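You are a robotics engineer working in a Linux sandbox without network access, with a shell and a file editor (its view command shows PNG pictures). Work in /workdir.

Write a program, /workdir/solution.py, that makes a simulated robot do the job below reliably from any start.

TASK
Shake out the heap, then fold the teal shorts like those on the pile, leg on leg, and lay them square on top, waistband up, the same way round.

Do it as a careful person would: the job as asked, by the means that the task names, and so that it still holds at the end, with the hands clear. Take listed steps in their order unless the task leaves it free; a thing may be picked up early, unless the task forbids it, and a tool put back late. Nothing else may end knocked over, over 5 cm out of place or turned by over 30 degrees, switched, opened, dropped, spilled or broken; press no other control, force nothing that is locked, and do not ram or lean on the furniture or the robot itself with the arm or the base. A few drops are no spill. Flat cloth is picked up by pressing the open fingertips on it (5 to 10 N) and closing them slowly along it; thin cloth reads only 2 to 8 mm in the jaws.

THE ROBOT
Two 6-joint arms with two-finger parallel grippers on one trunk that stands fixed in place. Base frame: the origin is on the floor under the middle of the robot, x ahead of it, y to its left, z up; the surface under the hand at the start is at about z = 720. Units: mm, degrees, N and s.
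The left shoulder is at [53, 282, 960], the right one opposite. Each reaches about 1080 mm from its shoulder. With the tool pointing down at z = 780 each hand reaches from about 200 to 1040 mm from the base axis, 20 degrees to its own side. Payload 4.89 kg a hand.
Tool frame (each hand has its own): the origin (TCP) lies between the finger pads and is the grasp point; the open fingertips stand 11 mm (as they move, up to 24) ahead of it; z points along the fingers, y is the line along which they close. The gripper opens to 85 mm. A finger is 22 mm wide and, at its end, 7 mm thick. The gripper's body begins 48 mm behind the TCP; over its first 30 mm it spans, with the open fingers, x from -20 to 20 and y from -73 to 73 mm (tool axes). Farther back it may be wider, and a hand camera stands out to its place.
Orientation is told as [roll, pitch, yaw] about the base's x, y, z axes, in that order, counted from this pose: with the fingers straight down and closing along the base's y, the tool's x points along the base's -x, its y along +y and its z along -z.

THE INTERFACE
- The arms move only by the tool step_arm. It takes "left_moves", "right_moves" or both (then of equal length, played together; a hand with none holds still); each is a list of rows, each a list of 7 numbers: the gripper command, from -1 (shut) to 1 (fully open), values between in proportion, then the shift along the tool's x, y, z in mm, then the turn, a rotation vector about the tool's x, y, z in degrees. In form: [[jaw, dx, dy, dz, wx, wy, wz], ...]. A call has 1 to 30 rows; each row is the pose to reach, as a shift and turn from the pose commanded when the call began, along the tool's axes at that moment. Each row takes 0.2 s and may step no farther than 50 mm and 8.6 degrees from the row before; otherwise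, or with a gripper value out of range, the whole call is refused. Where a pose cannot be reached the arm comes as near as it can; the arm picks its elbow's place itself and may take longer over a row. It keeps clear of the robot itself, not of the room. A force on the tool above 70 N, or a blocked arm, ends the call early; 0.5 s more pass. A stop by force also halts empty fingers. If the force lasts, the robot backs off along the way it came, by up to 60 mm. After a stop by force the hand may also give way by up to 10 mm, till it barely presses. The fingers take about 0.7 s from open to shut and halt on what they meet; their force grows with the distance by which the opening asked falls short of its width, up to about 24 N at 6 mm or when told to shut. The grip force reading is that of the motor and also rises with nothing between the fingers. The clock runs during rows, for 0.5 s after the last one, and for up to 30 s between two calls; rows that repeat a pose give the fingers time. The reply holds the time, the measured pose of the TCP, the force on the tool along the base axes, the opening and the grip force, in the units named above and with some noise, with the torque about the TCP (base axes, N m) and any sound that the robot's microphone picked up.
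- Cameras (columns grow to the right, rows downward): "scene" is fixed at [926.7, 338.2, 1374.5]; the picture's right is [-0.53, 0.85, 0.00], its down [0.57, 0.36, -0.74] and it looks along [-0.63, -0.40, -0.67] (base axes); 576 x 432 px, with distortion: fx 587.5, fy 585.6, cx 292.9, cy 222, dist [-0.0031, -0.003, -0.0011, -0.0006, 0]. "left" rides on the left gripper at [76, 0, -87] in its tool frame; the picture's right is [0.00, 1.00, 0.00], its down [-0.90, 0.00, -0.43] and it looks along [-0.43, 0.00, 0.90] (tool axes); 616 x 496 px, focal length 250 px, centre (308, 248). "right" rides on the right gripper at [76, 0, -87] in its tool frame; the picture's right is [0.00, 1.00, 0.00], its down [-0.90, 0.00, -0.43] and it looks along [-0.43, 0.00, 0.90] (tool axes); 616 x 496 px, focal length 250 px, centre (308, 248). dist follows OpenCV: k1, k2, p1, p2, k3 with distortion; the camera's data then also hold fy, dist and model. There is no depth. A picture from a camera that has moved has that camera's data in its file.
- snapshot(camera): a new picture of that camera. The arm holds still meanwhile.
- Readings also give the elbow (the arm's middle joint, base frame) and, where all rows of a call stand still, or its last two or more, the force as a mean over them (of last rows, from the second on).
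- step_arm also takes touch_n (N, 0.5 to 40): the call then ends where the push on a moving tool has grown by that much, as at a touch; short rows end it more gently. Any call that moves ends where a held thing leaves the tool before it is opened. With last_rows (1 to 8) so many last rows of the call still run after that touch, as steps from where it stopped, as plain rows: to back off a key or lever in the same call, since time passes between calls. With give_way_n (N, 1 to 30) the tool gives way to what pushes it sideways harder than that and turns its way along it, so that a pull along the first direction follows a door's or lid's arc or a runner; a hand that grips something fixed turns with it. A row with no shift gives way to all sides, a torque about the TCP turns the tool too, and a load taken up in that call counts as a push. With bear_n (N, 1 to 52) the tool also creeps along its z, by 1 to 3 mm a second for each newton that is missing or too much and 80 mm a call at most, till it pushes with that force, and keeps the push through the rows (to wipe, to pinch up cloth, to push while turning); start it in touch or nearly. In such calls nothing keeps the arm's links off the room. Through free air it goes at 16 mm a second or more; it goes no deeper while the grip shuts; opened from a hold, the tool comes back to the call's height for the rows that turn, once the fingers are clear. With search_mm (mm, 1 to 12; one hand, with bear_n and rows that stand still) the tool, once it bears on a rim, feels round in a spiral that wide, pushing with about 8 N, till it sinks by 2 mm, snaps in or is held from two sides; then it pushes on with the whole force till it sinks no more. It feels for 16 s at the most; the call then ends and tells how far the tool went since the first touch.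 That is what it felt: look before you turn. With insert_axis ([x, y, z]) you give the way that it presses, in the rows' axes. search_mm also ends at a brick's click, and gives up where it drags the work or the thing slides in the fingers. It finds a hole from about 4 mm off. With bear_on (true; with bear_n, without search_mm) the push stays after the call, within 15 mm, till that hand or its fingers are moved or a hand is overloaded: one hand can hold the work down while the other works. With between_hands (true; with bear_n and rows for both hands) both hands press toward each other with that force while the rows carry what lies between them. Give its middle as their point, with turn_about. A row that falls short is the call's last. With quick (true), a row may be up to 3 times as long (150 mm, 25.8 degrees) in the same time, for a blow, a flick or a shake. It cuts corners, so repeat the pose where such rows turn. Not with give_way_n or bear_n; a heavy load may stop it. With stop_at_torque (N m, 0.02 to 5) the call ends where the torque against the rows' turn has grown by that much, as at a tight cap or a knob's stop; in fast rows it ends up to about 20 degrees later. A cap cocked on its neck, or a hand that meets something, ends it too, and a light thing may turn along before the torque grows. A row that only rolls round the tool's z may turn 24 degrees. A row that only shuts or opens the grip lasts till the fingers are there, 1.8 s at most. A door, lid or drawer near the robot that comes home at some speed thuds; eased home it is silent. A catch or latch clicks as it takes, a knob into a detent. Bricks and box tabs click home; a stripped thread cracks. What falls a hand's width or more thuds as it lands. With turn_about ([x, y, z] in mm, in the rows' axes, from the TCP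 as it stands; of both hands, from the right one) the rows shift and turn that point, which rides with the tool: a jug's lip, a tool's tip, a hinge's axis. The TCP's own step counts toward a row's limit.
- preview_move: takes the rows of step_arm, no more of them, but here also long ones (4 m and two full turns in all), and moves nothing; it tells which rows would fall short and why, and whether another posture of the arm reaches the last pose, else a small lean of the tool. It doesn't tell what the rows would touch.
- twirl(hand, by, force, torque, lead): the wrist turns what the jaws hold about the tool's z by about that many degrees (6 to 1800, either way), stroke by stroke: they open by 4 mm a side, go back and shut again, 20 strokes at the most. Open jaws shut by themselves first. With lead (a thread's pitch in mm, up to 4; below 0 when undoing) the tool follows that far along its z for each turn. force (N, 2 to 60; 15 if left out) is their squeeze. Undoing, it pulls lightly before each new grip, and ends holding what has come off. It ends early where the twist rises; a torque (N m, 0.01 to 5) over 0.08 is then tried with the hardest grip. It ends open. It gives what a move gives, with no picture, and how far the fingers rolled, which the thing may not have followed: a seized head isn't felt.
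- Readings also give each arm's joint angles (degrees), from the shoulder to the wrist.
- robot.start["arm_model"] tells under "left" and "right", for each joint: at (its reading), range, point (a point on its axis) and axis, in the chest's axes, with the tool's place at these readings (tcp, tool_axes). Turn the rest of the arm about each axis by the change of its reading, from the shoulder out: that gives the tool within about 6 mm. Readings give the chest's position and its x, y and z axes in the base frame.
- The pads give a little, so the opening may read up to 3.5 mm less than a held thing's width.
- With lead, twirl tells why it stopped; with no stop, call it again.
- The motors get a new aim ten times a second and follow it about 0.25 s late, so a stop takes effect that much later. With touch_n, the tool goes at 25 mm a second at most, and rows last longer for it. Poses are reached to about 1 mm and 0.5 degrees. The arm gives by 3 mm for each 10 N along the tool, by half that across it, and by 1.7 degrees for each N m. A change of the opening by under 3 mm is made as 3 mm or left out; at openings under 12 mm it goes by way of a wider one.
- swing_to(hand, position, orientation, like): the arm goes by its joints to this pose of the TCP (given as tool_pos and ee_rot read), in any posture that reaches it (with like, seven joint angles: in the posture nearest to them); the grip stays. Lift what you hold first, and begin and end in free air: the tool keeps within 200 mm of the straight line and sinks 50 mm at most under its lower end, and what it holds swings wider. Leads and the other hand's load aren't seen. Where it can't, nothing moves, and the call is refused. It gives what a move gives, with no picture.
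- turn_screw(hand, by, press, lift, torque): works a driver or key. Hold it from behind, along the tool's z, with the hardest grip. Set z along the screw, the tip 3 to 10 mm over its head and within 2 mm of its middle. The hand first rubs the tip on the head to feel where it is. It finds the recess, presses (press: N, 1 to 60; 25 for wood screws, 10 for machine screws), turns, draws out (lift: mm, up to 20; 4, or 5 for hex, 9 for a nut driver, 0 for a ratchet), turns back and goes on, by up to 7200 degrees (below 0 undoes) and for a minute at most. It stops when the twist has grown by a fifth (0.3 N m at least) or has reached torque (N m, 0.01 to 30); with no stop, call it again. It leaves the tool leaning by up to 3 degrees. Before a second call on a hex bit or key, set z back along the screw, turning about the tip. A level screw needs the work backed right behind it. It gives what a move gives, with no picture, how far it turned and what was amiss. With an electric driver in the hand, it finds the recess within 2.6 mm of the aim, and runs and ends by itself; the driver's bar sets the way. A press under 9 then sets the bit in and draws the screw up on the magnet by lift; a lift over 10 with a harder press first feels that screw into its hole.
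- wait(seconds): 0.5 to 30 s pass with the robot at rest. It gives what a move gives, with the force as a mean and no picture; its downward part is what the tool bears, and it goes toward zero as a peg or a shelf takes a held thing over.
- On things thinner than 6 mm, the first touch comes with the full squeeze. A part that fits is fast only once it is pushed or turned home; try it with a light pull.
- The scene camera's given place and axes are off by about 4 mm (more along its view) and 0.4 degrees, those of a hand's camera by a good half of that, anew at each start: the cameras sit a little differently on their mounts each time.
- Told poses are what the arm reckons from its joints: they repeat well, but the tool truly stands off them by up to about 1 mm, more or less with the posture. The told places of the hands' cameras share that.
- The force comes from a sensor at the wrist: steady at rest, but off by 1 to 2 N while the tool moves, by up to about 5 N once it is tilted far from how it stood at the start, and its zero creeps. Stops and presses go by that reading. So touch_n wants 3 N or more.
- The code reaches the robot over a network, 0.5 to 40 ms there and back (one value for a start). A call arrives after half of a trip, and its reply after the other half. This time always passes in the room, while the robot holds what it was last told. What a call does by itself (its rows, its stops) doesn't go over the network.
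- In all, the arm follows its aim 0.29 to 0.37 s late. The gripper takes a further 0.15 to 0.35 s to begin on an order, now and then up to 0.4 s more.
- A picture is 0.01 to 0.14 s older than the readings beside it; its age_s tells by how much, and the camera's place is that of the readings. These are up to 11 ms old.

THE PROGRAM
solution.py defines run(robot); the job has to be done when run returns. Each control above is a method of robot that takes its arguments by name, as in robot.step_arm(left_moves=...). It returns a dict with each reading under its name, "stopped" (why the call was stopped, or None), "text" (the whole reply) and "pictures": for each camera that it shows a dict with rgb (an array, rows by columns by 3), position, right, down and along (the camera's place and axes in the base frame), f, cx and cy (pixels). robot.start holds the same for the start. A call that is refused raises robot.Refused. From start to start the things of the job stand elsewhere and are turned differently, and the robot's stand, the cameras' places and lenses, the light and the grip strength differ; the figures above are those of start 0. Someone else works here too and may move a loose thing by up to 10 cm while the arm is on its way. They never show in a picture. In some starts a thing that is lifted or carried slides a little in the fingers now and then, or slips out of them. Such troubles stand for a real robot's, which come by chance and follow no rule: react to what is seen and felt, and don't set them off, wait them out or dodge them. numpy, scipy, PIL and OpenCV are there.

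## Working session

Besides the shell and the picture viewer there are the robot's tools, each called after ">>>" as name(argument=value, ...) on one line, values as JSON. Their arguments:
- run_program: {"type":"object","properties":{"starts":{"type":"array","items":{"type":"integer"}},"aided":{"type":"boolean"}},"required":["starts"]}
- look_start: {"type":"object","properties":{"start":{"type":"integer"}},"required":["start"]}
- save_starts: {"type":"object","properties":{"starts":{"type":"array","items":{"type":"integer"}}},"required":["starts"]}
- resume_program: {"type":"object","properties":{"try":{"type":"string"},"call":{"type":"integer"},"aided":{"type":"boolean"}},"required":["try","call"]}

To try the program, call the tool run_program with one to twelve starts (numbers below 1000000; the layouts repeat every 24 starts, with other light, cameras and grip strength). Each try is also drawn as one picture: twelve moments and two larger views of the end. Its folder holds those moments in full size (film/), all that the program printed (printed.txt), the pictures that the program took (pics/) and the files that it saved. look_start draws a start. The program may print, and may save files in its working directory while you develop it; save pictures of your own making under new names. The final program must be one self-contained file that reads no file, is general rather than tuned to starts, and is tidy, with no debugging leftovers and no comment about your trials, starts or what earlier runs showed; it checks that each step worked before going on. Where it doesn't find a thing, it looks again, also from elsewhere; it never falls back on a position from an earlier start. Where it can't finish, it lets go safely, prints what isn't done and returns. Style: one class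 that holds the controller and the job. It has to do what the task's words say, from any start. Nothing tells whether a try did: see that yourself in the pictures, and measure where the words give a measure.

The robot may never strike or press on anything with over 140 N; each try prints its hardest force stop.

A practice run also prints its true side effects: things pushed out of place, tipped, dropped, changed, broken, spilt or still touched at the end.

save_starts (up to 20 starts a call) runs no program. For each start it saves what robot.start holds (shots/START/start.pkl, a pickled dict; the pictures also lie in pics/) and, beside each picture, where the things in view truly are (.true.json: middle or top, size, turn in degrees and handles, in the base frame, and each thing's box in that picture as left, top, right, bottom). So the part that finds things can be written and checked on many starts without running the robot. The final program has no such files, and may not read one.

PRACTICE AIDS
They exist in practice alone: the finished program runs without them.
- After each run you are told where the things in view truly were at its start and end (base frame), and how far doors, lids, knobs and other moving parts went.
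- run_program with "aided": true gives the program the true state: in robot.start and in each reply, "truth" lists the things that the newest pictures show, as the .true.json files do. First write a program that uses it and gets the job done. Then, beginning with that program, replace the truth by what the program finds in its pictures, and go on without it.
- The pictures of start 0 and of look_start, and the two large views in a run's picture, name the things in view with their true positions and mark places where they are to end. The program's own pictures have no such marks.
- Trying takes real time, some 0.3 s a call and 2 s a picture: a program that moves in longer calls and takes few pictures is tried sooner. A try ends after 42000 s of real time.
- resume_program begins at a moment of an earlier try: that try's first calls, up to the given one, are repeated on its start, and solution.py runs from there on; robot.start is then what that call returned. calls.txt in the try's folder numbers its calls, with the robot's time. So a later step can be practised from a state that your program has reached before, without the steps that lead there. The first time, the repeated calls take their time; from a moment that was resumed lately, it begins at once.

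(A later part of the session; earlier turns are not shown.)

View /workdir/pics/m.png

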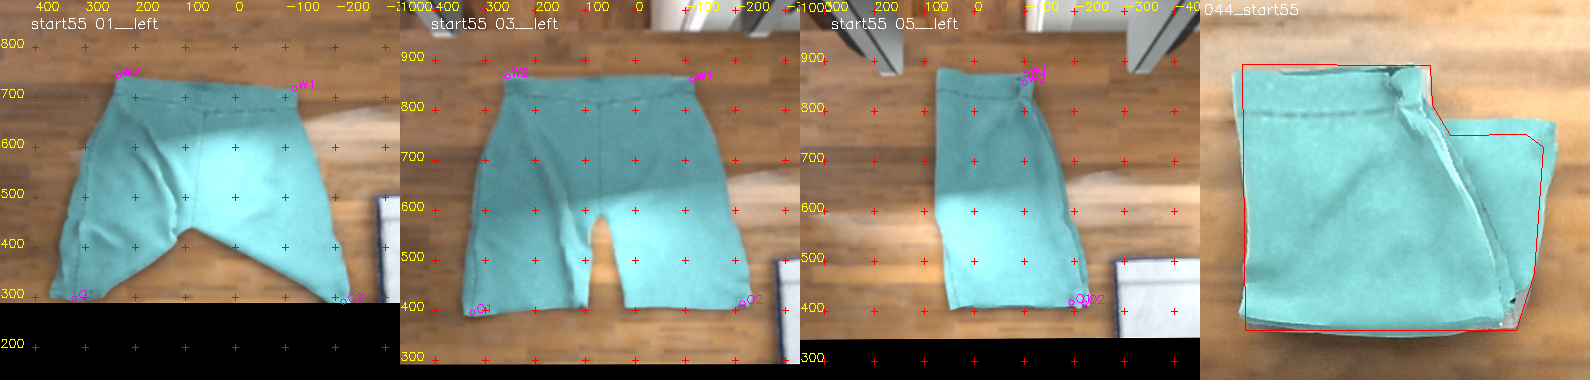

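```bash
cd /workdir && wc dev/main.py && sed -n 1,420p dev/main.py
```

```text
  935  5970 49166 dev/main.py
"""Shake out the teal shorts, fold them like the pairs on the pile and lay them on top.

The heap is lifted and shaken, and the hands take its lowest corner in turn until they hold both
legs. Laid down like that, the shorts show their waistband; by it they are shaken again and laid
flat. They are folded leg on leg, picked up along the cross fold and drawn onto the pile.
Lengths are in mm and angles in degrees, in the robot's base frame.
"""
from itertools import product, takewhile

import cv2
import numpy as np
from scipy.ndimage import binary_fill_holes
from scipy.optimize import least_squares
from scipy.spatial import cKDTree
from scipy.spatial.transform import Rotation

HANDS = ("left", "right")
SIDE = {"left": 1, "right": -1}
OTHER = {"left": "right", "right": "left"}
UP = np.array([0.0, 0.0, 1.0])

# The robot and its table.
TABLE_Z = 720.0
SHELF_X = 160.0
SHOULDER_Z = 960.0
ARM_AXIS = {"left": np.array([60.0, 420.0]), "right": np.array([60.0, -420.0])}
CAMERA_IN_TOOL = np.array([76.0, 0.0, -87.0])
FINGERTIP = 24.0
OPEN = 85.0
# How far an arm may be stretched, and how far if it is to move briskly.
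REACH, BRISK = 788.0, 725.0
# Outer corners of a hand's body, camera and wrist in its tool frame.
HAND_BODY = np.array([(x, side * y, z) for side in (1, -1)
                      for x, y, z in ((22, 75, -48), (-22, 75, -48), (100, 25, -87), (60, 60, -200), (-60, 60, -200))])
# Furniture beside the table stands up to about this level.
FURNITURE_Z = TABLE_Z + 215.0

# Half of the flat shorts, as (up from the waist, out from the centre seam), and the whole of them.
HALF = np.array([(0, 0), (0, 183), (-40, 184), (-70, 203), (-165, 243), (-265, 274), (-465, 303),
                 (-465, 52), (-285, 10)], float)
FLAT = np.vstack([HALF[1:], HALF[:0:-1] * (1, -1)])
WAIST, LENGTH, HEM, CROTCH, CROSS_FOLD = 183.0, 465.0, 303.0, 285.0, 256.0
# A folded pair, as (from the cross fold to the waistband, out from the centre fold).
FOLDED = np.array([(0, 0), (266, -3), (265, 185), (225, 187), (195, 205), (196, 281), (183, 298),
                   (57, 289), (0, 271)], float)
PILE_Z = TABLE_Z + 31.0
# Where the left and the right hand hold the cross fold, out from the centre fold.
GRIPS = (25.0, 245.0)


def side_seam(down):
    """How far out from the centre seam the side edge lies, this far below the waist."""
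    return np.interp(down, -HALF[1:7, 0], HALF[1:7, 1])


def direction(angle):
    return np.array([np.cos(np.radians(angle)), np.sin(np.radians(angle))])


def heading(vector):
    return np.degrees(np.arctan2(vector[1], vector[0]))


def wrap(angle):
    return (angle + 180) % 360 - 180


def at(xy, z):
    return np.array([xy[0], xy[1], z], float)


def tool(yaw, lean=0.0, toward=None):
    """Tool axes with the fingers down, then swung by `lean` to the heading `toward` (or `yaw`)."""
    axis = at(direction((yaw if toward is None else toward) - 90), 0)
    turn = Rotation.from_rotvec(axis * lean, degrees=True) * Rotation.from_euler("z", yaw, degrees=True)
    return turn.as_matrix() @ np.diag([-1.0, 1.0, -1.0])


def yaw_of(axes):
    return heading((axes[1, 1], -axes[0, 1]))


def span(hand, position, axes):
    """How far out from the shoulder, and how far above it, the forearm ends in this pose."""
    wrist = position - 242 * axes[:, 2]
    offset = wrist[:2] - ARM_AXIS[hand]
    radius = max(np.linalg.norm(offset), 134.0)
    pan = heading(offset) + SIDE[hand] * np.degrees(np.arcsin(133.3 / radius))
    link = np.cross(axes[:, 2], at(direction(pan + 90), 0))
    link *= 100 / np.linalg.norm(link)
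    return np.sqrt(radius ** 2 - 133.3 ** 2) - link[:2] @ direction(pan), wrist[2] - link[2] - SHOULDER_Z


def within_reach(hand, position, axes):
    out, up = span(hand, position, axes)
    return out > 180 and np.hypot(out, up) < REACH


def leaning(hand, position, yaw):
    """Tool axes with this yaw, as upright as the arm's reach allows."""
    offset = position[:2] - ARM_AXIS[hand]
    toward = heading(offset) + (180 if np.linalg.norm(offset) < 350 else 0)
    for lean in range(0, 91, 2):
        axes = tool(yaw, lean, toward)
        if within_reach(hand, position, axes):
            break
    return axes


def fingertips_at(hand, tip, yaw, least=0, level=True, pitch=0.0, reach=REACH):
    """The pose with the shut fingertips at `tip`, leaning outward as the reach demands.

    With `level` it leans only about the fingers' closing line; `pitch` swings them toward the robot.
    """
    swing = Rotation.from_euler("y", pitch, degrees=True).as_matrix()
    toward = heading(tip[:2] - ARM_AXIS[hand])
    if level:
        toward = yaw if abs(wrap(toward - yaw)) < 90 else yaw + 180
    inward = not level and not pitch and np.linalg.norm(tip[:2] - ARM_AXIS[hand]) < 350
    for lean in range(least, 70, 3):
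        axes = swing @ tool(yaw, -lean if inward else lean, toward)
        position = tip - FINGERTIP * axes[:, 2]
        out, up = span(hand, position, axes)
        if np.hypot(out, up) < reach and (out > 180 or not inward):
            break
    return position, axes


def project(picture, points):
    """Pixel columns and rows of points, and whether they are in view and clear of the fingers."""
    offset = points - picture["position"]
    depth = np.maximum(offset @ picture["along"], 1.0)
    across = picture["f"] * (offset @ picture["right"]) / depth
    down = picture["f"] * (offset @ picture["down"]) / depth
    column, row = across + picture["cx"], down + picture["cy"]
    clear = (down < 22) | ((abs(across) < 70) & (down < 135))
    seen = clear & (row > 1) & (column > 1) & (column < picture["rgb"].shape[1] - 2)
    return column.astype(np.float32), row.astype(np.float32), seen


def log_colour(picture):
    return np.log(cv2.GaussianBlur(picture["rgb"].astype(np.float32), (0, 0), 0.7) + 6)


def tealness(picture):
    """Above zero where a pixel has the colour of the shorts, in light or shade."""
    red, green, blue = np.moveaxis(log_colour(picture), -1, 0)
    bluer = blue - green
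    return (green - red - np.maximum(bluer, 0) - np.maximum(bluer - 0.12, 0)
            - np.maximum(-bluer - 0.08, 0) - 0.17)


def largest(mask):
    count, labels, stats, _ = cv2.connectedComponentsWithStats(mask.astype(np.uint8))
    return labels == 1 + np.argmax(stats[1:, cv2.CC_STAT_AREA]) if count > 1 else mask


def grid(centre, reach, cell):
    """Points of a square grid, with x down the rows and y along the columns."""
    steps = np.arange(-reach, reach + cell, cell, dtype=float)
    return np.stack(np.meshgrid(centre[0] + steps, centre[1] + steps, indexing="ij"), -1)


def sample(picture, image, points, z):
    """What `image` shows at grid points on the level z, and where that can be seen."""
    column, row, seen = project(picture, np.dstack([points, np.full(points.shape[:2], z)]))
    return cv2.remap(image, column, row, cv2.INTER_LINEAR), seen


def place(shape, origin, angle):
    """Base-frame points of a shape given as (along the heading `angle`, to the right of it)."""
    return origin + np.asarray(shape, float) @ np.array([direction(angle), direction(angle - 90)])


def local(points, origin, angle):
    """The inverse of place()."""
    return (points - origin) @ np.array([direction(angle), direction(angle - 90)]).T


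def fill(polygon, points):
    """The grid points that lie within a polygon."""
    cell = points[1, 0, 0] - points[0, 0, 0]
    corners = np.round((polygon - points[0, 0])[:, ::-1] / cell * 16).astype(np.int32)
    return cv2.fillPoly(np.zeros(points.shape[:2], np.uint8), [corners], 1, shift=4) > 0


def extreme(points, angle):
    """The corner of a set of points that stands out farthest to this heading."""
    reach = points @ direction(angle)
    return points[reach > reach.max() - 3].mean(0) + 1.5 * direction(angle)


def tip_near(cloth, point):
    """The tip of the cloth next to a point on its edge, and the heading it points to."""
    distance = np.linalg.norm(cloth - point, axis=1)
    distance -= distance.min()
    angle = heading(point - cloth[distance < 60].mean(0))
    return extreme(cloth[distance < 40], angle), angle


def outline(cloth):
    return cloth[cKDTree(cloth).query_ball_point(cloth, 2.5, return_length=True) < 5]


def fit_shape(shape, cloth, origin, angle):
    """The (origin, angle) of the shape that fits the cloth best, and the largest gap between their outlines."""
    rim, sides = outline(cloth), np.roll(shape, -1, 0) - shape

    def gaps(pose):
        offsets = local(rim, pose[:2], pose[2])[:, None] - shape
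        parts = np.clip((offsets * sides).sum(-1) / (sides ** 2).sum(-1), 0, 1)
        return np.linalg.norm(offsets - parts[..., None] * sides, axis=-1).min(1)

    pose = least_squares(gaps, [*origin, angle], loss="soft_l1", f_scale=4.0, max_nfev=60).x
    missing = cKDTree(rim).query(place(shape, pose[:2], pose[2]))[0]
    return pose[:2], pose[2], max(gaps(pose).max(), missing.max())


class ShortsFolder:
    """The controller of both arms, and the job. A step that goes wrong raises RuntimeError."""

    def __init__(self, robot):
        self.robot = robot
        self.reading = robot.start
        self.position, self.axes, self.gap = {}, {}, {}
        for hand in HANDS:
            self.adopt_measured_pose(hand)
            self.gap[hand] = OPEN if self.reading[hand + "_width"] > 20 else 0.0
        self.near, self.far, self.left_edge = SHELF_X, np.inf, np.inf
        self.pile = None
        self.bench = None
        self.steps = []

    # ------------------------------------------------------------------ moving

    def adopt_measured_pose(self, hand):
        self.position[hand] = np.array(self.reading[hand + "_tool_pos"], float)
        turn = Rotation.from_euler("xyz", self.reading[hand + "_ee_rot"], degrees=True)
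        self.axes[hand] = turn.as_matrix() @ tool(0)

    def rows(self, tracks):
        """The step_arm arguments for tracks of (position, axes, gap)."""
        moves = {}
        for hand, track in tracks.items():
            back = self.axes[hand].T
            moves[hand + "_moves"] = [
                [gap / OPEN * 2 - 1, *(back @ (position - self.position[hand])).tolist(),
                 *Rotation.from_matrix(back @ axes).as_rotvec(degrees=True).tolist()]
                for position, axes, gap in track]
        return moves

    def clear(self, position, axes):
        """Whether a hand in this pose keeps off the table and off what stands beside it."""
        body = position + HAND_BODY @ axes.T
        low = np.vstack([body[body[:, 2] < FURNITURE_Z], position + FINGERTIP * axes[:, 2]])
        inside = low[:, 0].max() < self.far - 10 and low[:, 1].max() < self.left_edge + 25
        return body[:, 2].min() > TABLE_Z + 12 and (inside or low[:, 2].min() > FURNITURE_Z)

    def play(self, tracks, **options):
        """Run tracks of equal length, one row for each pose, and check that they were followed."""
        if not all(self.clear(position, axes) for track in tracks.values() for position, axes, _ in track):
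            raise RuntimeError("a hand would come too near to the furniture")
        for first in range(0, len(next(iter(tracks.values()))), 30):
            part = {hand: track[first:first + 30] for hand, track in tracks.items()}
            self.reading = self.robot.step_arm(**self.rows(part), **options)
            stopped, missed = self.reading["stopped"], 0.0
            for hand, track in part.items():
                self.position[hand], self.axes[hand], self.gap[hand] = track[-1]
                missed = max(missed, np.linalg.norm(self.position[hand] - self.reading[hand + "_tool_pos"]))
            short = "out of reach" in self.reading["text"] or (missed > 25 and not options)
            if stopped or short or "bear_n" in options or "touch_n" in options:
                for hand in HANDS if stopped else part:
                    self.adopt_measured_pose(hand)
            if stopped and "left the tool" in stopped and all(self.gap.values()):
                return self.move({hand: track[-1] for hand, track in tracks.items()}, **options)
            if stopped and ("touch_n" not in options or "passed its limit" in stopped):
                raise RuntimeError(stopped)
            if short and missed > 25:
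                raise RuntimeError("an arm fell short of its goal")

    def waypoints(self, goals):
        """Complete goals, given as (position[, yaw or axes[, gap]]) or lists of those."""
        goals = {hand: goal if isinstance(goal, list) else [goal] for hand, goal in goals.items()}
        count = max(map(len, goals.values()))
        paths = {}
        for hand, goal in goals.items():
            axes, gap, paths[hand] = self.axes[hand], self.gap[hand], []
            for position, *rest in goal + goal[-1:] * (count - len(goal)):
                position = np.array(position, float)
                if rest:
                    axes = rest[0] if np.ndim(rest[0]) else leaning(hand, position, rest[0])
                gap = rest[1] if len(rest) > 1 else gap
                paths[hand].append((position, axes, gap))
        return paths

    def move(self, goals, step=47.0, **options):
        """Take the hands through their waypoints together, along straight lines."""
        paths = self.waypoints(goals)
        last = {hand: (self.position[hand], self.axes[hand]) for hand in paths}
        tracks = {hand: [] for hand in paths}
        for stage in zip(*paths.values()):
            legs, count = {}, 1
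            for hand, (position, axes, gap) in zip(paths, stage):
                shift = position - last[hand][0]
                turn = Rotation.from_matrix(last[hand][1].T @ axes).as_rotvec()
                legs[hand] = (*last[hand], shift, turn, gap)
                last[hand] = position, axes
                count = max(count, np.linalg.norm(shift) / step, np.degrees(np.linalg.norm(turn)) / 8)
            for part in np.linspace(0, 1, int(np.ceil(count)) + 1)[1:]:
                for hand, (position, axes, shift, turn, gap) in legs.items():
                    turned = axes @ Rotation.from_rotvec(turn * part).as_matrix()
                    tracks[hand].append((position + shift * part, turned, gap))
        self.play(tracks, **options)

    def can(self, goals, margin=0.0):
        """Whether the arms would get through these waypoints, clear of the room and, by a margin, of each other."""
        paths = self.waypoints(goals)
        if not all(self.clear(position, axes) for path in paths.values() for position, axes, _ in path):
            return False
        if margin:
            left, right = paths["left"], paths["right"]
            shifts = [margin * (b[0] - a[0]) / np.linalg.norm(b[0] - a[0]) for a, b in zip(left, right)]
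            paths = {hand: [(position + SIDE[hand] * shift, *rest) for (position, *rest), shift in zip(path, shifts)]
                     for hand, path in paths.items()}
        return "fall short" not in self.robot.preview_move(**self.rows(paths))["text"]

    def first_possible(self, choices):
        """The first of these goals for both hands that leaves some room between the arms, else that can be reached."""
        possible = []
        for goals in filter(self.can, choices):
            if self.can(goals, 12):
                return goals
            possible.append(goals)
        if not possible:
            raise RuntimeError("the arms can't reach the place")
        return possible[-1]

    def set_gap(self, hands, gap):
        self.move({hand: (self.position[hand], self.axes[hand], gap) for hand in hands})

    def holds(self, hand, least=0.35):
        return self.gap[hand] == 0 and self.reading[hand + "_width"] > least

    def check_hold(self, hands, least=0.35):
        if not all(self.holds(hand, least) for hand in hands):
            raise RuntimeError("there is no cloth between the fingers")

    def grip_at(self, hand, spots, yaws, gap=50.0):
        """The (xy, axes) of a pinch at the first of these spots and yaws that level fingertips can get at."""
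        for xy, yaw in product(spots, yaws):
            fingers = place(list(product((-12, 12), (-gap / 2 - 12, gap / 2 + 12))), xy, yaw)
            if min(map(self.gap_to_pile, fingers)) < 12:
                continue
            for lean in sorted(range(-36, 37, 3), key=abs):
                axes = tool(yaw, lean)
                low, high = (at(xy, TABLE_Z + height) - 17 * axes[:, 2] for height in (5, 75))
                if within_reach(hand, low, axes) and within_reach(hand, high, axes) and self.clear(low, axes):
                    return xy, axes
        raise RuntimeError("a corner of the shorts is out of reach")

    def pinch(self, spots, gap):
        """Feel down to flat cloth, at (xy, axes) for each hand, press the fingertips on it and shut them."""
        def above(*heights):
            return {hand: [(at(xy, TABLE_Z + height) - 17 * axes[:, 2], axes, gap) for height in heights]
                    for hand, (xy, axes) in spots.items()}

        self.move(above(75, 42))
        self.move(above(9), touch_n=7)
        if any(self.position[hand][2] > goal[0][0][2] + 16 for hand, goal in above(9).items()):
            raise RuntimeError("something is in the fingers' way")
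        self.play({hand: [(self.position[hand], self.axes[hand], width) for width in (gap, gap, 0.0)]
                   for hand in spots}, bear_n=7.5)
        if not all(self.holds(hand, 1.3) for hand in spots):
            self.release(list(spots), gap)
            raise RuntimeError("the fingers did not catch the cloth")

    def shake(self, hands, times=3, stroke=(0, 0, -145)):
        if min(self.reading[hand + "_tool_pos"][2] for hand in hands) < TABLE_Z + 400:
            raise RuntimeError("the hands are too low to shake")
        self.play({hand: [(self.position[hand] + shift, self.axes[hand], 0.0) for shift in (stroke, 0) * times]
                   for hand in hands}, quick=True)
        self.check_hold(hands)

    def release(self, hands, gap=50.0):
        """Open the fingers and draw them up out of the cloth."""
        self.set_gap(hands, gap)
        self.move({hand: (self.position[hand] + 110 * UP, self.lifted_axes(hand, 110)) for hand in hands})

    def lifted_axes(self, hand, rise):
        """The present tool axes, or ones that lean more where those can't be kept that much higher."""
        position, axes = self.position[hand] + rise * UP, self.axes[hand]
        return axes if within_reach(hand, position, axes) else leaning(hand, position, yaw_of(axes))

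    def rest(self, hand):
        """A pose beside the work area and out of the other camera's way."""
        y = self.bench[1] + 420 if hand == "left" else self.bench[1] - 520
        return np.array([480.0, y, TABLE_Z + 400]), 0.0, OPEN

    def let_go(self):
        """Put down on the bench whatever the hands still hold, and take them out of the way."""
        holders = [hand for hand in HANDS if self.holds(hand)]
        spots = {hand: self.bench + (-LENGTH / 2, SIDE[hand] * 110) for hand in holders}
        ways_out = [{hand: (self.position[hand] + (x, SIDE[hand] * y, z), self.lifted_axes(hand, z),
                            0.0 if hand in holders else 50.0) for hand in HANDS}
                    for x, y, z in ((0, 0, 120), (120, 0, 80), (60, 80, 80), (-80, 0, 80))]
        steps = (
            lambda: self.move(self.first_possible(ways_out), step=25),
            lambda: self.move({hand: [(at(spots[hand], TABLE_Z + height), 0.0) for height in (450, 450, 120)]
                               if hand in holders else self.rest(hand) for hand in HANDS}),
            lambda: self.release(HANDS, OPEN),
            lambda: self.move({hand: self.rest(hand) for hand in HANDS}))
        for step in steps:
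            try:
                step()
            except (RuntimeError, self.robot.Refused) as trouble:
                print("While letting go:", trouble)

    # ------------------------------------------------------------------ seeing

    def look(self, goals, *cameras):
```

```bash
cd /workdir && sed -n 420,700p dev/main.py
```

```text
    def look(self, goals, *cameras):
        """Move, come to rest and take a picture with each of these hands."""
        self.move({hand: path + path[-1:] for hand, path in self.waypoints(goals).items()})
        return [self.robot.snapshot(camera=hand)["pictures"][hand] for hand in cameras]

    @staticmethod
    def viewpoint(hand, target, distance, yaw=0.0):
        """A pose that has `target` in the middle of the camera's clear field, as nearly from above as may be."""
        toward = heading(target - ARM_AXIS[hand])
        for lean in range(0, 50, 3):
            axes = tool(yaw, lean, toward)
            sight = axes @ np.array([-0.08, 0.0, 1.0])
            position = at(target, TABLE_Z) - distance * sight - axes @ CAMERA_IN_TOOL
            if np.hypot(*span(hand, position, axes)) < 770:
                break
        return position, axes, OPEN

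    def cloth(self, picture, z=TABLE_Z + 6):
        """The table's points that the shorts cover in this picture."""
        points = grid(self.bench - (200, 0), 700, 2)
        score, seen = sample(picture, tealness(picture), points, z)
        on_table = ((points[..., 0] > self.near - 30) & (points[..., 0] < self.far + 30)
                    & (points[..., 1] < self.left_edge + 30))
        cloth = points[binary_fill_holes(largest((score > 0) & seen & on_table))]
        if len(cloth) < 2000:
            raise RuntimeError("the shorts are out of sight")
        return cloth

    def look_at_bench(self, offset=0.0, distance=640):
        """The left camera's picture of the bench, while the right one checks on the pile."""
        views = {"left": self.viewpoint("left", self.bench - (LENGTH / 2 + 50, offset), distance), "right": self.pile_view()}
        left, right = self.look(views, *HANDS)
        self.find_pile([right], self.pile_centre(), 400, self.pile[1] + np.arange(-30, 31, 10))
        return left

    def pile_view(self):
        return self.viewpoint("right", self.pile_centre(), 500)

    def find_heap(self):
        """Roughly where the heap lies: from the first pictures, else by looking around."""
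        points = grid((620, 0), 560, 8)

        def spot(pictures):
            for name, picture in pictures.items():
                column, row, seen = project(picture, np.dstack([points, np.full(points.shape[:2], TABLE_Z + 45)]))
                teal = cv2.remap(tealness(picture), column, row, cv2.INTER_LINEAR, borderValue=-1) > 0
                patch = largest(teal & (points[..., 0] > 250) & (seen | (name == "scene")))
                if patch.sum() * 64 > 12000:
                    return points[patch].mean(0)

        heap = spot(self.robot.start["pictures"])
        for x in (520, 760):
            if heap is None:
                views = {hand: self.viewpoint(hand, np.array([x, SIDE[hand] * 300]), 600) for hand in HANDS}
                heap = spot(dict(zip(HANDS, self.look(views, *HANDS))))
        if heap is None:
            raise RuntimeError("the teal shorts were not found")
        return heap

    def measure_table(self, first, second, inside):
        """The table's edges: only its top looks the same from two places."""
        points = grid((700, inside[1] + 300), 700, 4)
        slopes, usable = [], points[..., 1] > inside[1] + 100
        for picture in (first, second):
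            shade, seen = sample(picture, log_colour(picture).mean(-1), points, TABLE_Z)
            slope = np.stack(np.gradient(cv2.GaussianBlur(shade, (0, 0), 0.9)), -1)
            slopes.append(slope / (np.linalg.norm(slope, axis=-1, keepdims=True) + 0.003))
            usable &= seen
        same = (slopes[0] * slopes[1] - 0.23 * (slopes[0] ** 2 + slopes[1] ** 2)).sum(-1) * usable - 0.001
        xs, ys = points[:, 0, 0], points[0, :, 1]
        middle = np.searchsorted(xs, inside[0])
        along = np.cumsum(same[:, ys < inside[1] + 380].sum(1))
        near, far = np.argmin(along[:middle]), middle + np.argmax(along[middle:])
        left = np.argmax(np.cumsum(same[near:far].sum(0)))
        self.near, self.far, self.left_edge = max(xs[near] + 5, SHELF_X), xs[far] - 5, ys[left] - 12
        return self.far - self.near > LENGTH + 100 and self.left_edge > inside[1] + 150

    def fit_pile(self, pictures, centre, reach, angles, cell):
        """The best (match, corner, heading) of a folded pair's outline on the grey in the pictures."""
        points = grid(centre, reach, cell)
        votes, views = np.zeros((2, *points.shape[:2]), np.float32)
        for picture in pictures:
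            colour, seen = sample(picture, log_colour(picture), points, PILE_Z)
            teal = sample(picture, tealness(picture), points, PILE_Z)[0] > -0.03
            seen &= cv2.dilate(teal.astype(np.uint8), np.ones((5, 5), np.uint8)) == 0
            warmth, light = colour[..., 0] - colour[..., 2], colour[..., 1]
            if seen.any():
                wood = np.percentile(warmth[seen], 80)
                grey = np.minimum((wood - 0.42 - warmth) / 0.15, (light - np.median(light[seen]) + 0.35) / 0.2)
                votes += np.clip(grey, -1, 1) * seen
                views += seen
        votes /= np.maximum(views, 1)
        window, best = grid((0, 0), 240, cell), (-1.0, None, None)
        for angle in angles:
            corner = -place([(130, 145)], 0, angle)[0]
            inner = fill(place(FOLDED, corner, angle), window).astype(np.uint8)
            rim = cv2.distanceTransform(1 - inner, cv2.DIST_L2, 3) * cell < 25
            body = cv2.distanceTransform(inner, cv2.DIST_L2, 3) * cell > 25
            weights = np.where(inner, np.where(body, 0.3, 1.0), -1.0 * rim).astype(np.float32)
            match = cv2.matchTemplate(votes, weights / abs(weights).sum(), cv2.TM_CCORR)
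            row, column = np.unravel_index(np.argmax(match), match.shape)
            if match[row, column] > best[0]:
                best = float(match[row, column]), points[row, column] + 240 + corner, float(angle)
        return best

    def find_pile(self, pictures, centre, reach, angles):
        """Update the pile's pose (the corner where its folds meet, the heading of its waistband) if it shows."""
        _, corner, angle = self.fit_pile(pictures, centre, reach, angles, 8)
        centre = place([(130, 145)], corner, angle)[0]
        match, corner, angle = self.fit_pile(pictures, centre, 260, angle + np.arange(-6, 6.1, 1), 2)
        if match > 0.6:
            self.pile = corner, wrap(angle)
        return match > 0.6

    def pile_centre(self):
        return place([(130, 145)], *self.pile)[0]

    def gap_to_pile(self, xy):
        """How far a point lies outside the pile's outline; below zero within it."""
        return -cv2.pointPolygonTest(place(FOLDED, *self.pile).astype(np.float32), tuple(map(float, xy)), True)

    def survey(self):
        """Find the heap, the table and the pile, and choose where to lay the shorts flat."""
        heap = self.find_heap()
        for shift in (0, -110, 110):
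            lefts, rights = zip(*(self.look(
                {"left": self.viewpoint("left", np.array([x + shift, heap[1] + 350 + y]), 620, -90),
                 "right": self.viewpoint("right", np.array([x + shift - 120, heap[1] - 420 + y]), 600)}, *HANDS)
                for x, y in ((540, 0), (680, 110))))
            if self.measure_table(*lefts, heap) and self.find_pile(rights, heap - (130, 330), 560, range(0, 360, 10)):
                self.choose_bench()
                return heap
        raise RuntimeError("the table or the pile was not found")

    def choose_bench(self):
        """Set where the middle of the waist is to lie: beside the pile, with the legs toward the robot."""
        beside_pile = place(FOLDED, *self.pile)[:, 1].max() + HEM + 35
        y = max(min(beside_pile + 15, 200), beside_pile, min(60, self.left_edge - HEM - 50))
        in_reach = ARM_AXIS["right"][0] + np.sqrt(max(1000 ** 2 - (y - WAIST + 20 - ARM_AXIS["right"][1]) ** 2, 0))
        x = max(min(max(self.near + LENGTH + 50, 850), in_reach), self.near + LENGTH + 20)
        self.bench = np.array([min(x, self.far - 85), y], float)

    # ------------------------------------------------------------------ shaking out

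    def pick_up(self, hand, spot):
        """Take hold of the top of the heap, with as few layers as may be."""
        for _ in range(3):
            goals = {hand: self.viewpoint(hand, spot, 520), OTHER[hand]: self.rest(OTHER[hand])}
            cloth = self.cloth(*self.look(goals, hand), TABLE_Z + 40)
            moved = np.linalg.norm(cloth.mean(0) - spot)
            spot = cloth[np.argmin(np.linalg.norm(cloth - cloth.mean(0), axis=1))]
            if moved < 80:
                break
        above = at(spot, TABLE_Z + 170), 0.0
        for height in (82, 58, None):
            self.move({hand: [(*above, OPEN), (at(spot, TABLE_Z + (height or 70)), 0.0, OPEN if height else 60.0)]})
            if height:
                self.set_gap([hand], 0.0)
            else:
                self.move({hand: (at(spot, TABLE_Z + 10), 0.0)}, touch_n=4)
                self.play({hand: [(self.position[hand], self.axes[hand], gap) for gap in (60.0, 60.0, 0.0)]}, bear_n=6)
            if self.holds(hand):
                self.move({hand: above})
            if self.holds(hand):
                return
        raise RuntimeError("the heap could not be picked up")

    def shake_and_trail(self, hand):
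        """Shake the shorts from one hand and trail them over the table, so that their lowest tip lies farthest."""
        x, side = self.bench[0] - 140, SIDE[hand]
        sideways = np.sqrt(950 ** 2 - (x - ARM_AXIS[hand][0]) ** 2)
        first = min(side * max(side * self.bench[1] - 400, 420 - sideways), self.left_edge - 60)
        last = min(first + side * 740, self.left_edge - 100)
        yaw = yaw_of(self.axes[hand])
        top = (x - 60, first + side * 200, TABLE_Z + 830)
        self.move({hand: [(self.position[hand] + 250 * UP, yaw), (top, 0.0)], OTHER[hand]: self.rest(OTHER[hand])})
        self.shake([hand], 4)
        self.move({hand: [((x, first, TABLE_Z + 700), 0.0)] * 3 + [((x, last, TABLE_Z + 190), 0.0)]})

    def far_tip(self, holder):
        """The tip of the trailed shorts that lies farthest from the holder, and the heading it points to."""
        hand, held = OTHER[holder], self.position[holder][:2]
        view = self.viewpoint(hand, held - (0, SIDE[holder] * 480), 480)
        cloth = self.cloth(*self.look({hand: view}, hand), TABLE_Z + 10)
        away = np.linalg.norm(cloth - held, axis=1) * (SIDE[holder] * (held[1] - cloth[:, 1]) > 0)
        return tip_near(cloth, cloth[np.argmax(away)])

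    def pinch_tips(self, tips):
        """Pinch the corners given as (tip, the heading it points to) for each hand."""
        spots = {}
        for hand, (tip, angle) in tips.items():
            yaw = wrap(angle - SIDE[hand] * 90)
            yaw = yaw if abs(yaw) < 115 else wrap(yaw + 180)
            spots[hand] = self.grip_at(hand, [tip - inset * direction(angle) for inset in (10, 22, 35)],
                                       yaw + np.array([0, 20, -20, 40, -40]))
        self.pinch(spots, 50.0)

    def shake_out(self, spot=None, cloth=None):
        """Shake the shorts out from corner to corner, beginning at the heap's top or at an end of the cloth."""
        holder = "left" if self.bench[1] > -50 else "right"
        if cloth is None:
            self.pick_up(holder, spot)
        else:
            self.move({OTHER[holder]: self.rest(OTHER[holder])})
            self.pinch_tips({holder: tip_near(cloth, extreme(cloth, -SIDE[holder] * 120))})
        for _ in range(5):
            self.shake_and_trail(holder)
            tip = self.far_tip(holder)
            self.check_hold([holder])
            if np.linalg.norm(at(tip[0], TABLE_Z) - self.position[holder]) > 560:
                try:
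                    self.pinch_tips({OTHER[holder]: tip})
                except RuntimeError:
                    self.check_hold([holder])
                    continue
                return self.lay_by_ends(570, tangled=True)
            self.move({OTHER[holder]: self.rest(OTHER[holder]), holder: (self.position[holder] - 110 * UP, 0.0)})
            self.release([holder], OPEN)
            self.pinch_tips({holder: tip})
        raise RuntimeError("the shorts did not come untangled")

    @staticmethod
    def held(y, yaw, stages):
        """Poses of both shut hands either side of y, for stages of (x, way apart, fingertip height, reach)."""
        return {hand: [(*fingertips_at(hand, at((x, y + SIDE[hand] * apart / 2), TABLE_Z + height),
                                       -SIDE[hand] * yaw, level=False, reach=reach), 0.0)
                       for x, apart, height, reach in stages] for hand in HANDS}

    def carry(self, goals, step=47.0):
        self.move(goals, step)
        self.check_hold(goals)

    def swing_down(self, y, yaw, width, hang, turn, end):
        """Shake the shorts between both hands and lay them down, the hands going out to x = turn and back to x = end.

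        The cloth swings like a pendulum. The hands go out for half a swing and then drop, so that
        its lower edge lands while it points outward and is not tucked under.
        """
        out = np.sign(turn - end)
        hover = turn - out * 210
        self.carry(self.held(y, yaw, [(hover, width - 90 * (yaw == 0), 620, BRISK)]))
        self.shake(HANDS)
        self.carry(self.held(y, yaw, [(hover, width, hang + 75, BRISK)] * 5))
        stages = [(turn - out * back, width, hang + rise, BRISK)
                  for back, rise in ((140, 68), (70, 61), (0, 55), (70, -35), (140, -125))]
        stages += list(np.linspace(stages[-1], (end, width, 34, REACH), 8)[1:])
        self.play(self.held(y, yaw, stages), quick=True)
        self.check_hold(HANDS)
        self.release(HANDS)

    def lay_by_ends(self, width, tangled):
        """Shake the shorts by the two corners in hand and lay them down with these toward the robot."""
        y = self.bench[1] + np.clip(self.left_edge - self.bench[1] - 350, 0, 25)
        end = max(self.near + 45, 355 if y < 280 else 325)
        self.carry({hand: (self.position[hand] + 100 * UP, self.lifted_axes(hand, 100)) for hand in HANDS})
        if tangled:
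            self.carry(self.held(y, 0, [(end + 150, 300, 716, REACH)]))
            self.shake(HANDS, 3, (100, 0, -105))
        self.swing_down(y, 0, width, 450 if tangled else 425, min(end + 450, self.far - 110), end)

    @staticmethod
    def ends(cloth):
        """The corners of the cloth that lie nearest to the robot on either side."""
        return {hand: extreme(cloth, SIDE[hand] * 125) for hand in HANDS}

    def legs_apart(self, cloth):
        """Whether the shorts lie with both legs toward the robot: alike on both sides, the crotch between them."""
        left, right = self.ends(cloth).values()
        points = local(cloth, (left + right) / 2, heading(left - right) - 90)
        seam = points[abs(points[:, 1]) < 25, 0]
        mirrored = cKDTree(points).query(points * (1, -1), distance_upper_bound=25)[0] < 25
        return len(seam) > 0 and seam.min() > 70 and np.ptp(seam) > 200 and mirrored.mean() > 0.84

    def lies_across(self, cloth):
        """Whether the shorts lie spread between a leg's corner and the opposite end of the waist."""
        left, right = self.ends(cloth).values()
        return np.linalg.norm(left - right) > 540 and np.ptp(cloth[:, 0]) > 380

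    def take_both_legs(self, cloth):
        """Lay the shorts down anew by both legs. If one end was the waist, the other leg lies beyond that end."""
        corners, across = self.ends(cloth), not self.legs_apart(cloth)
```

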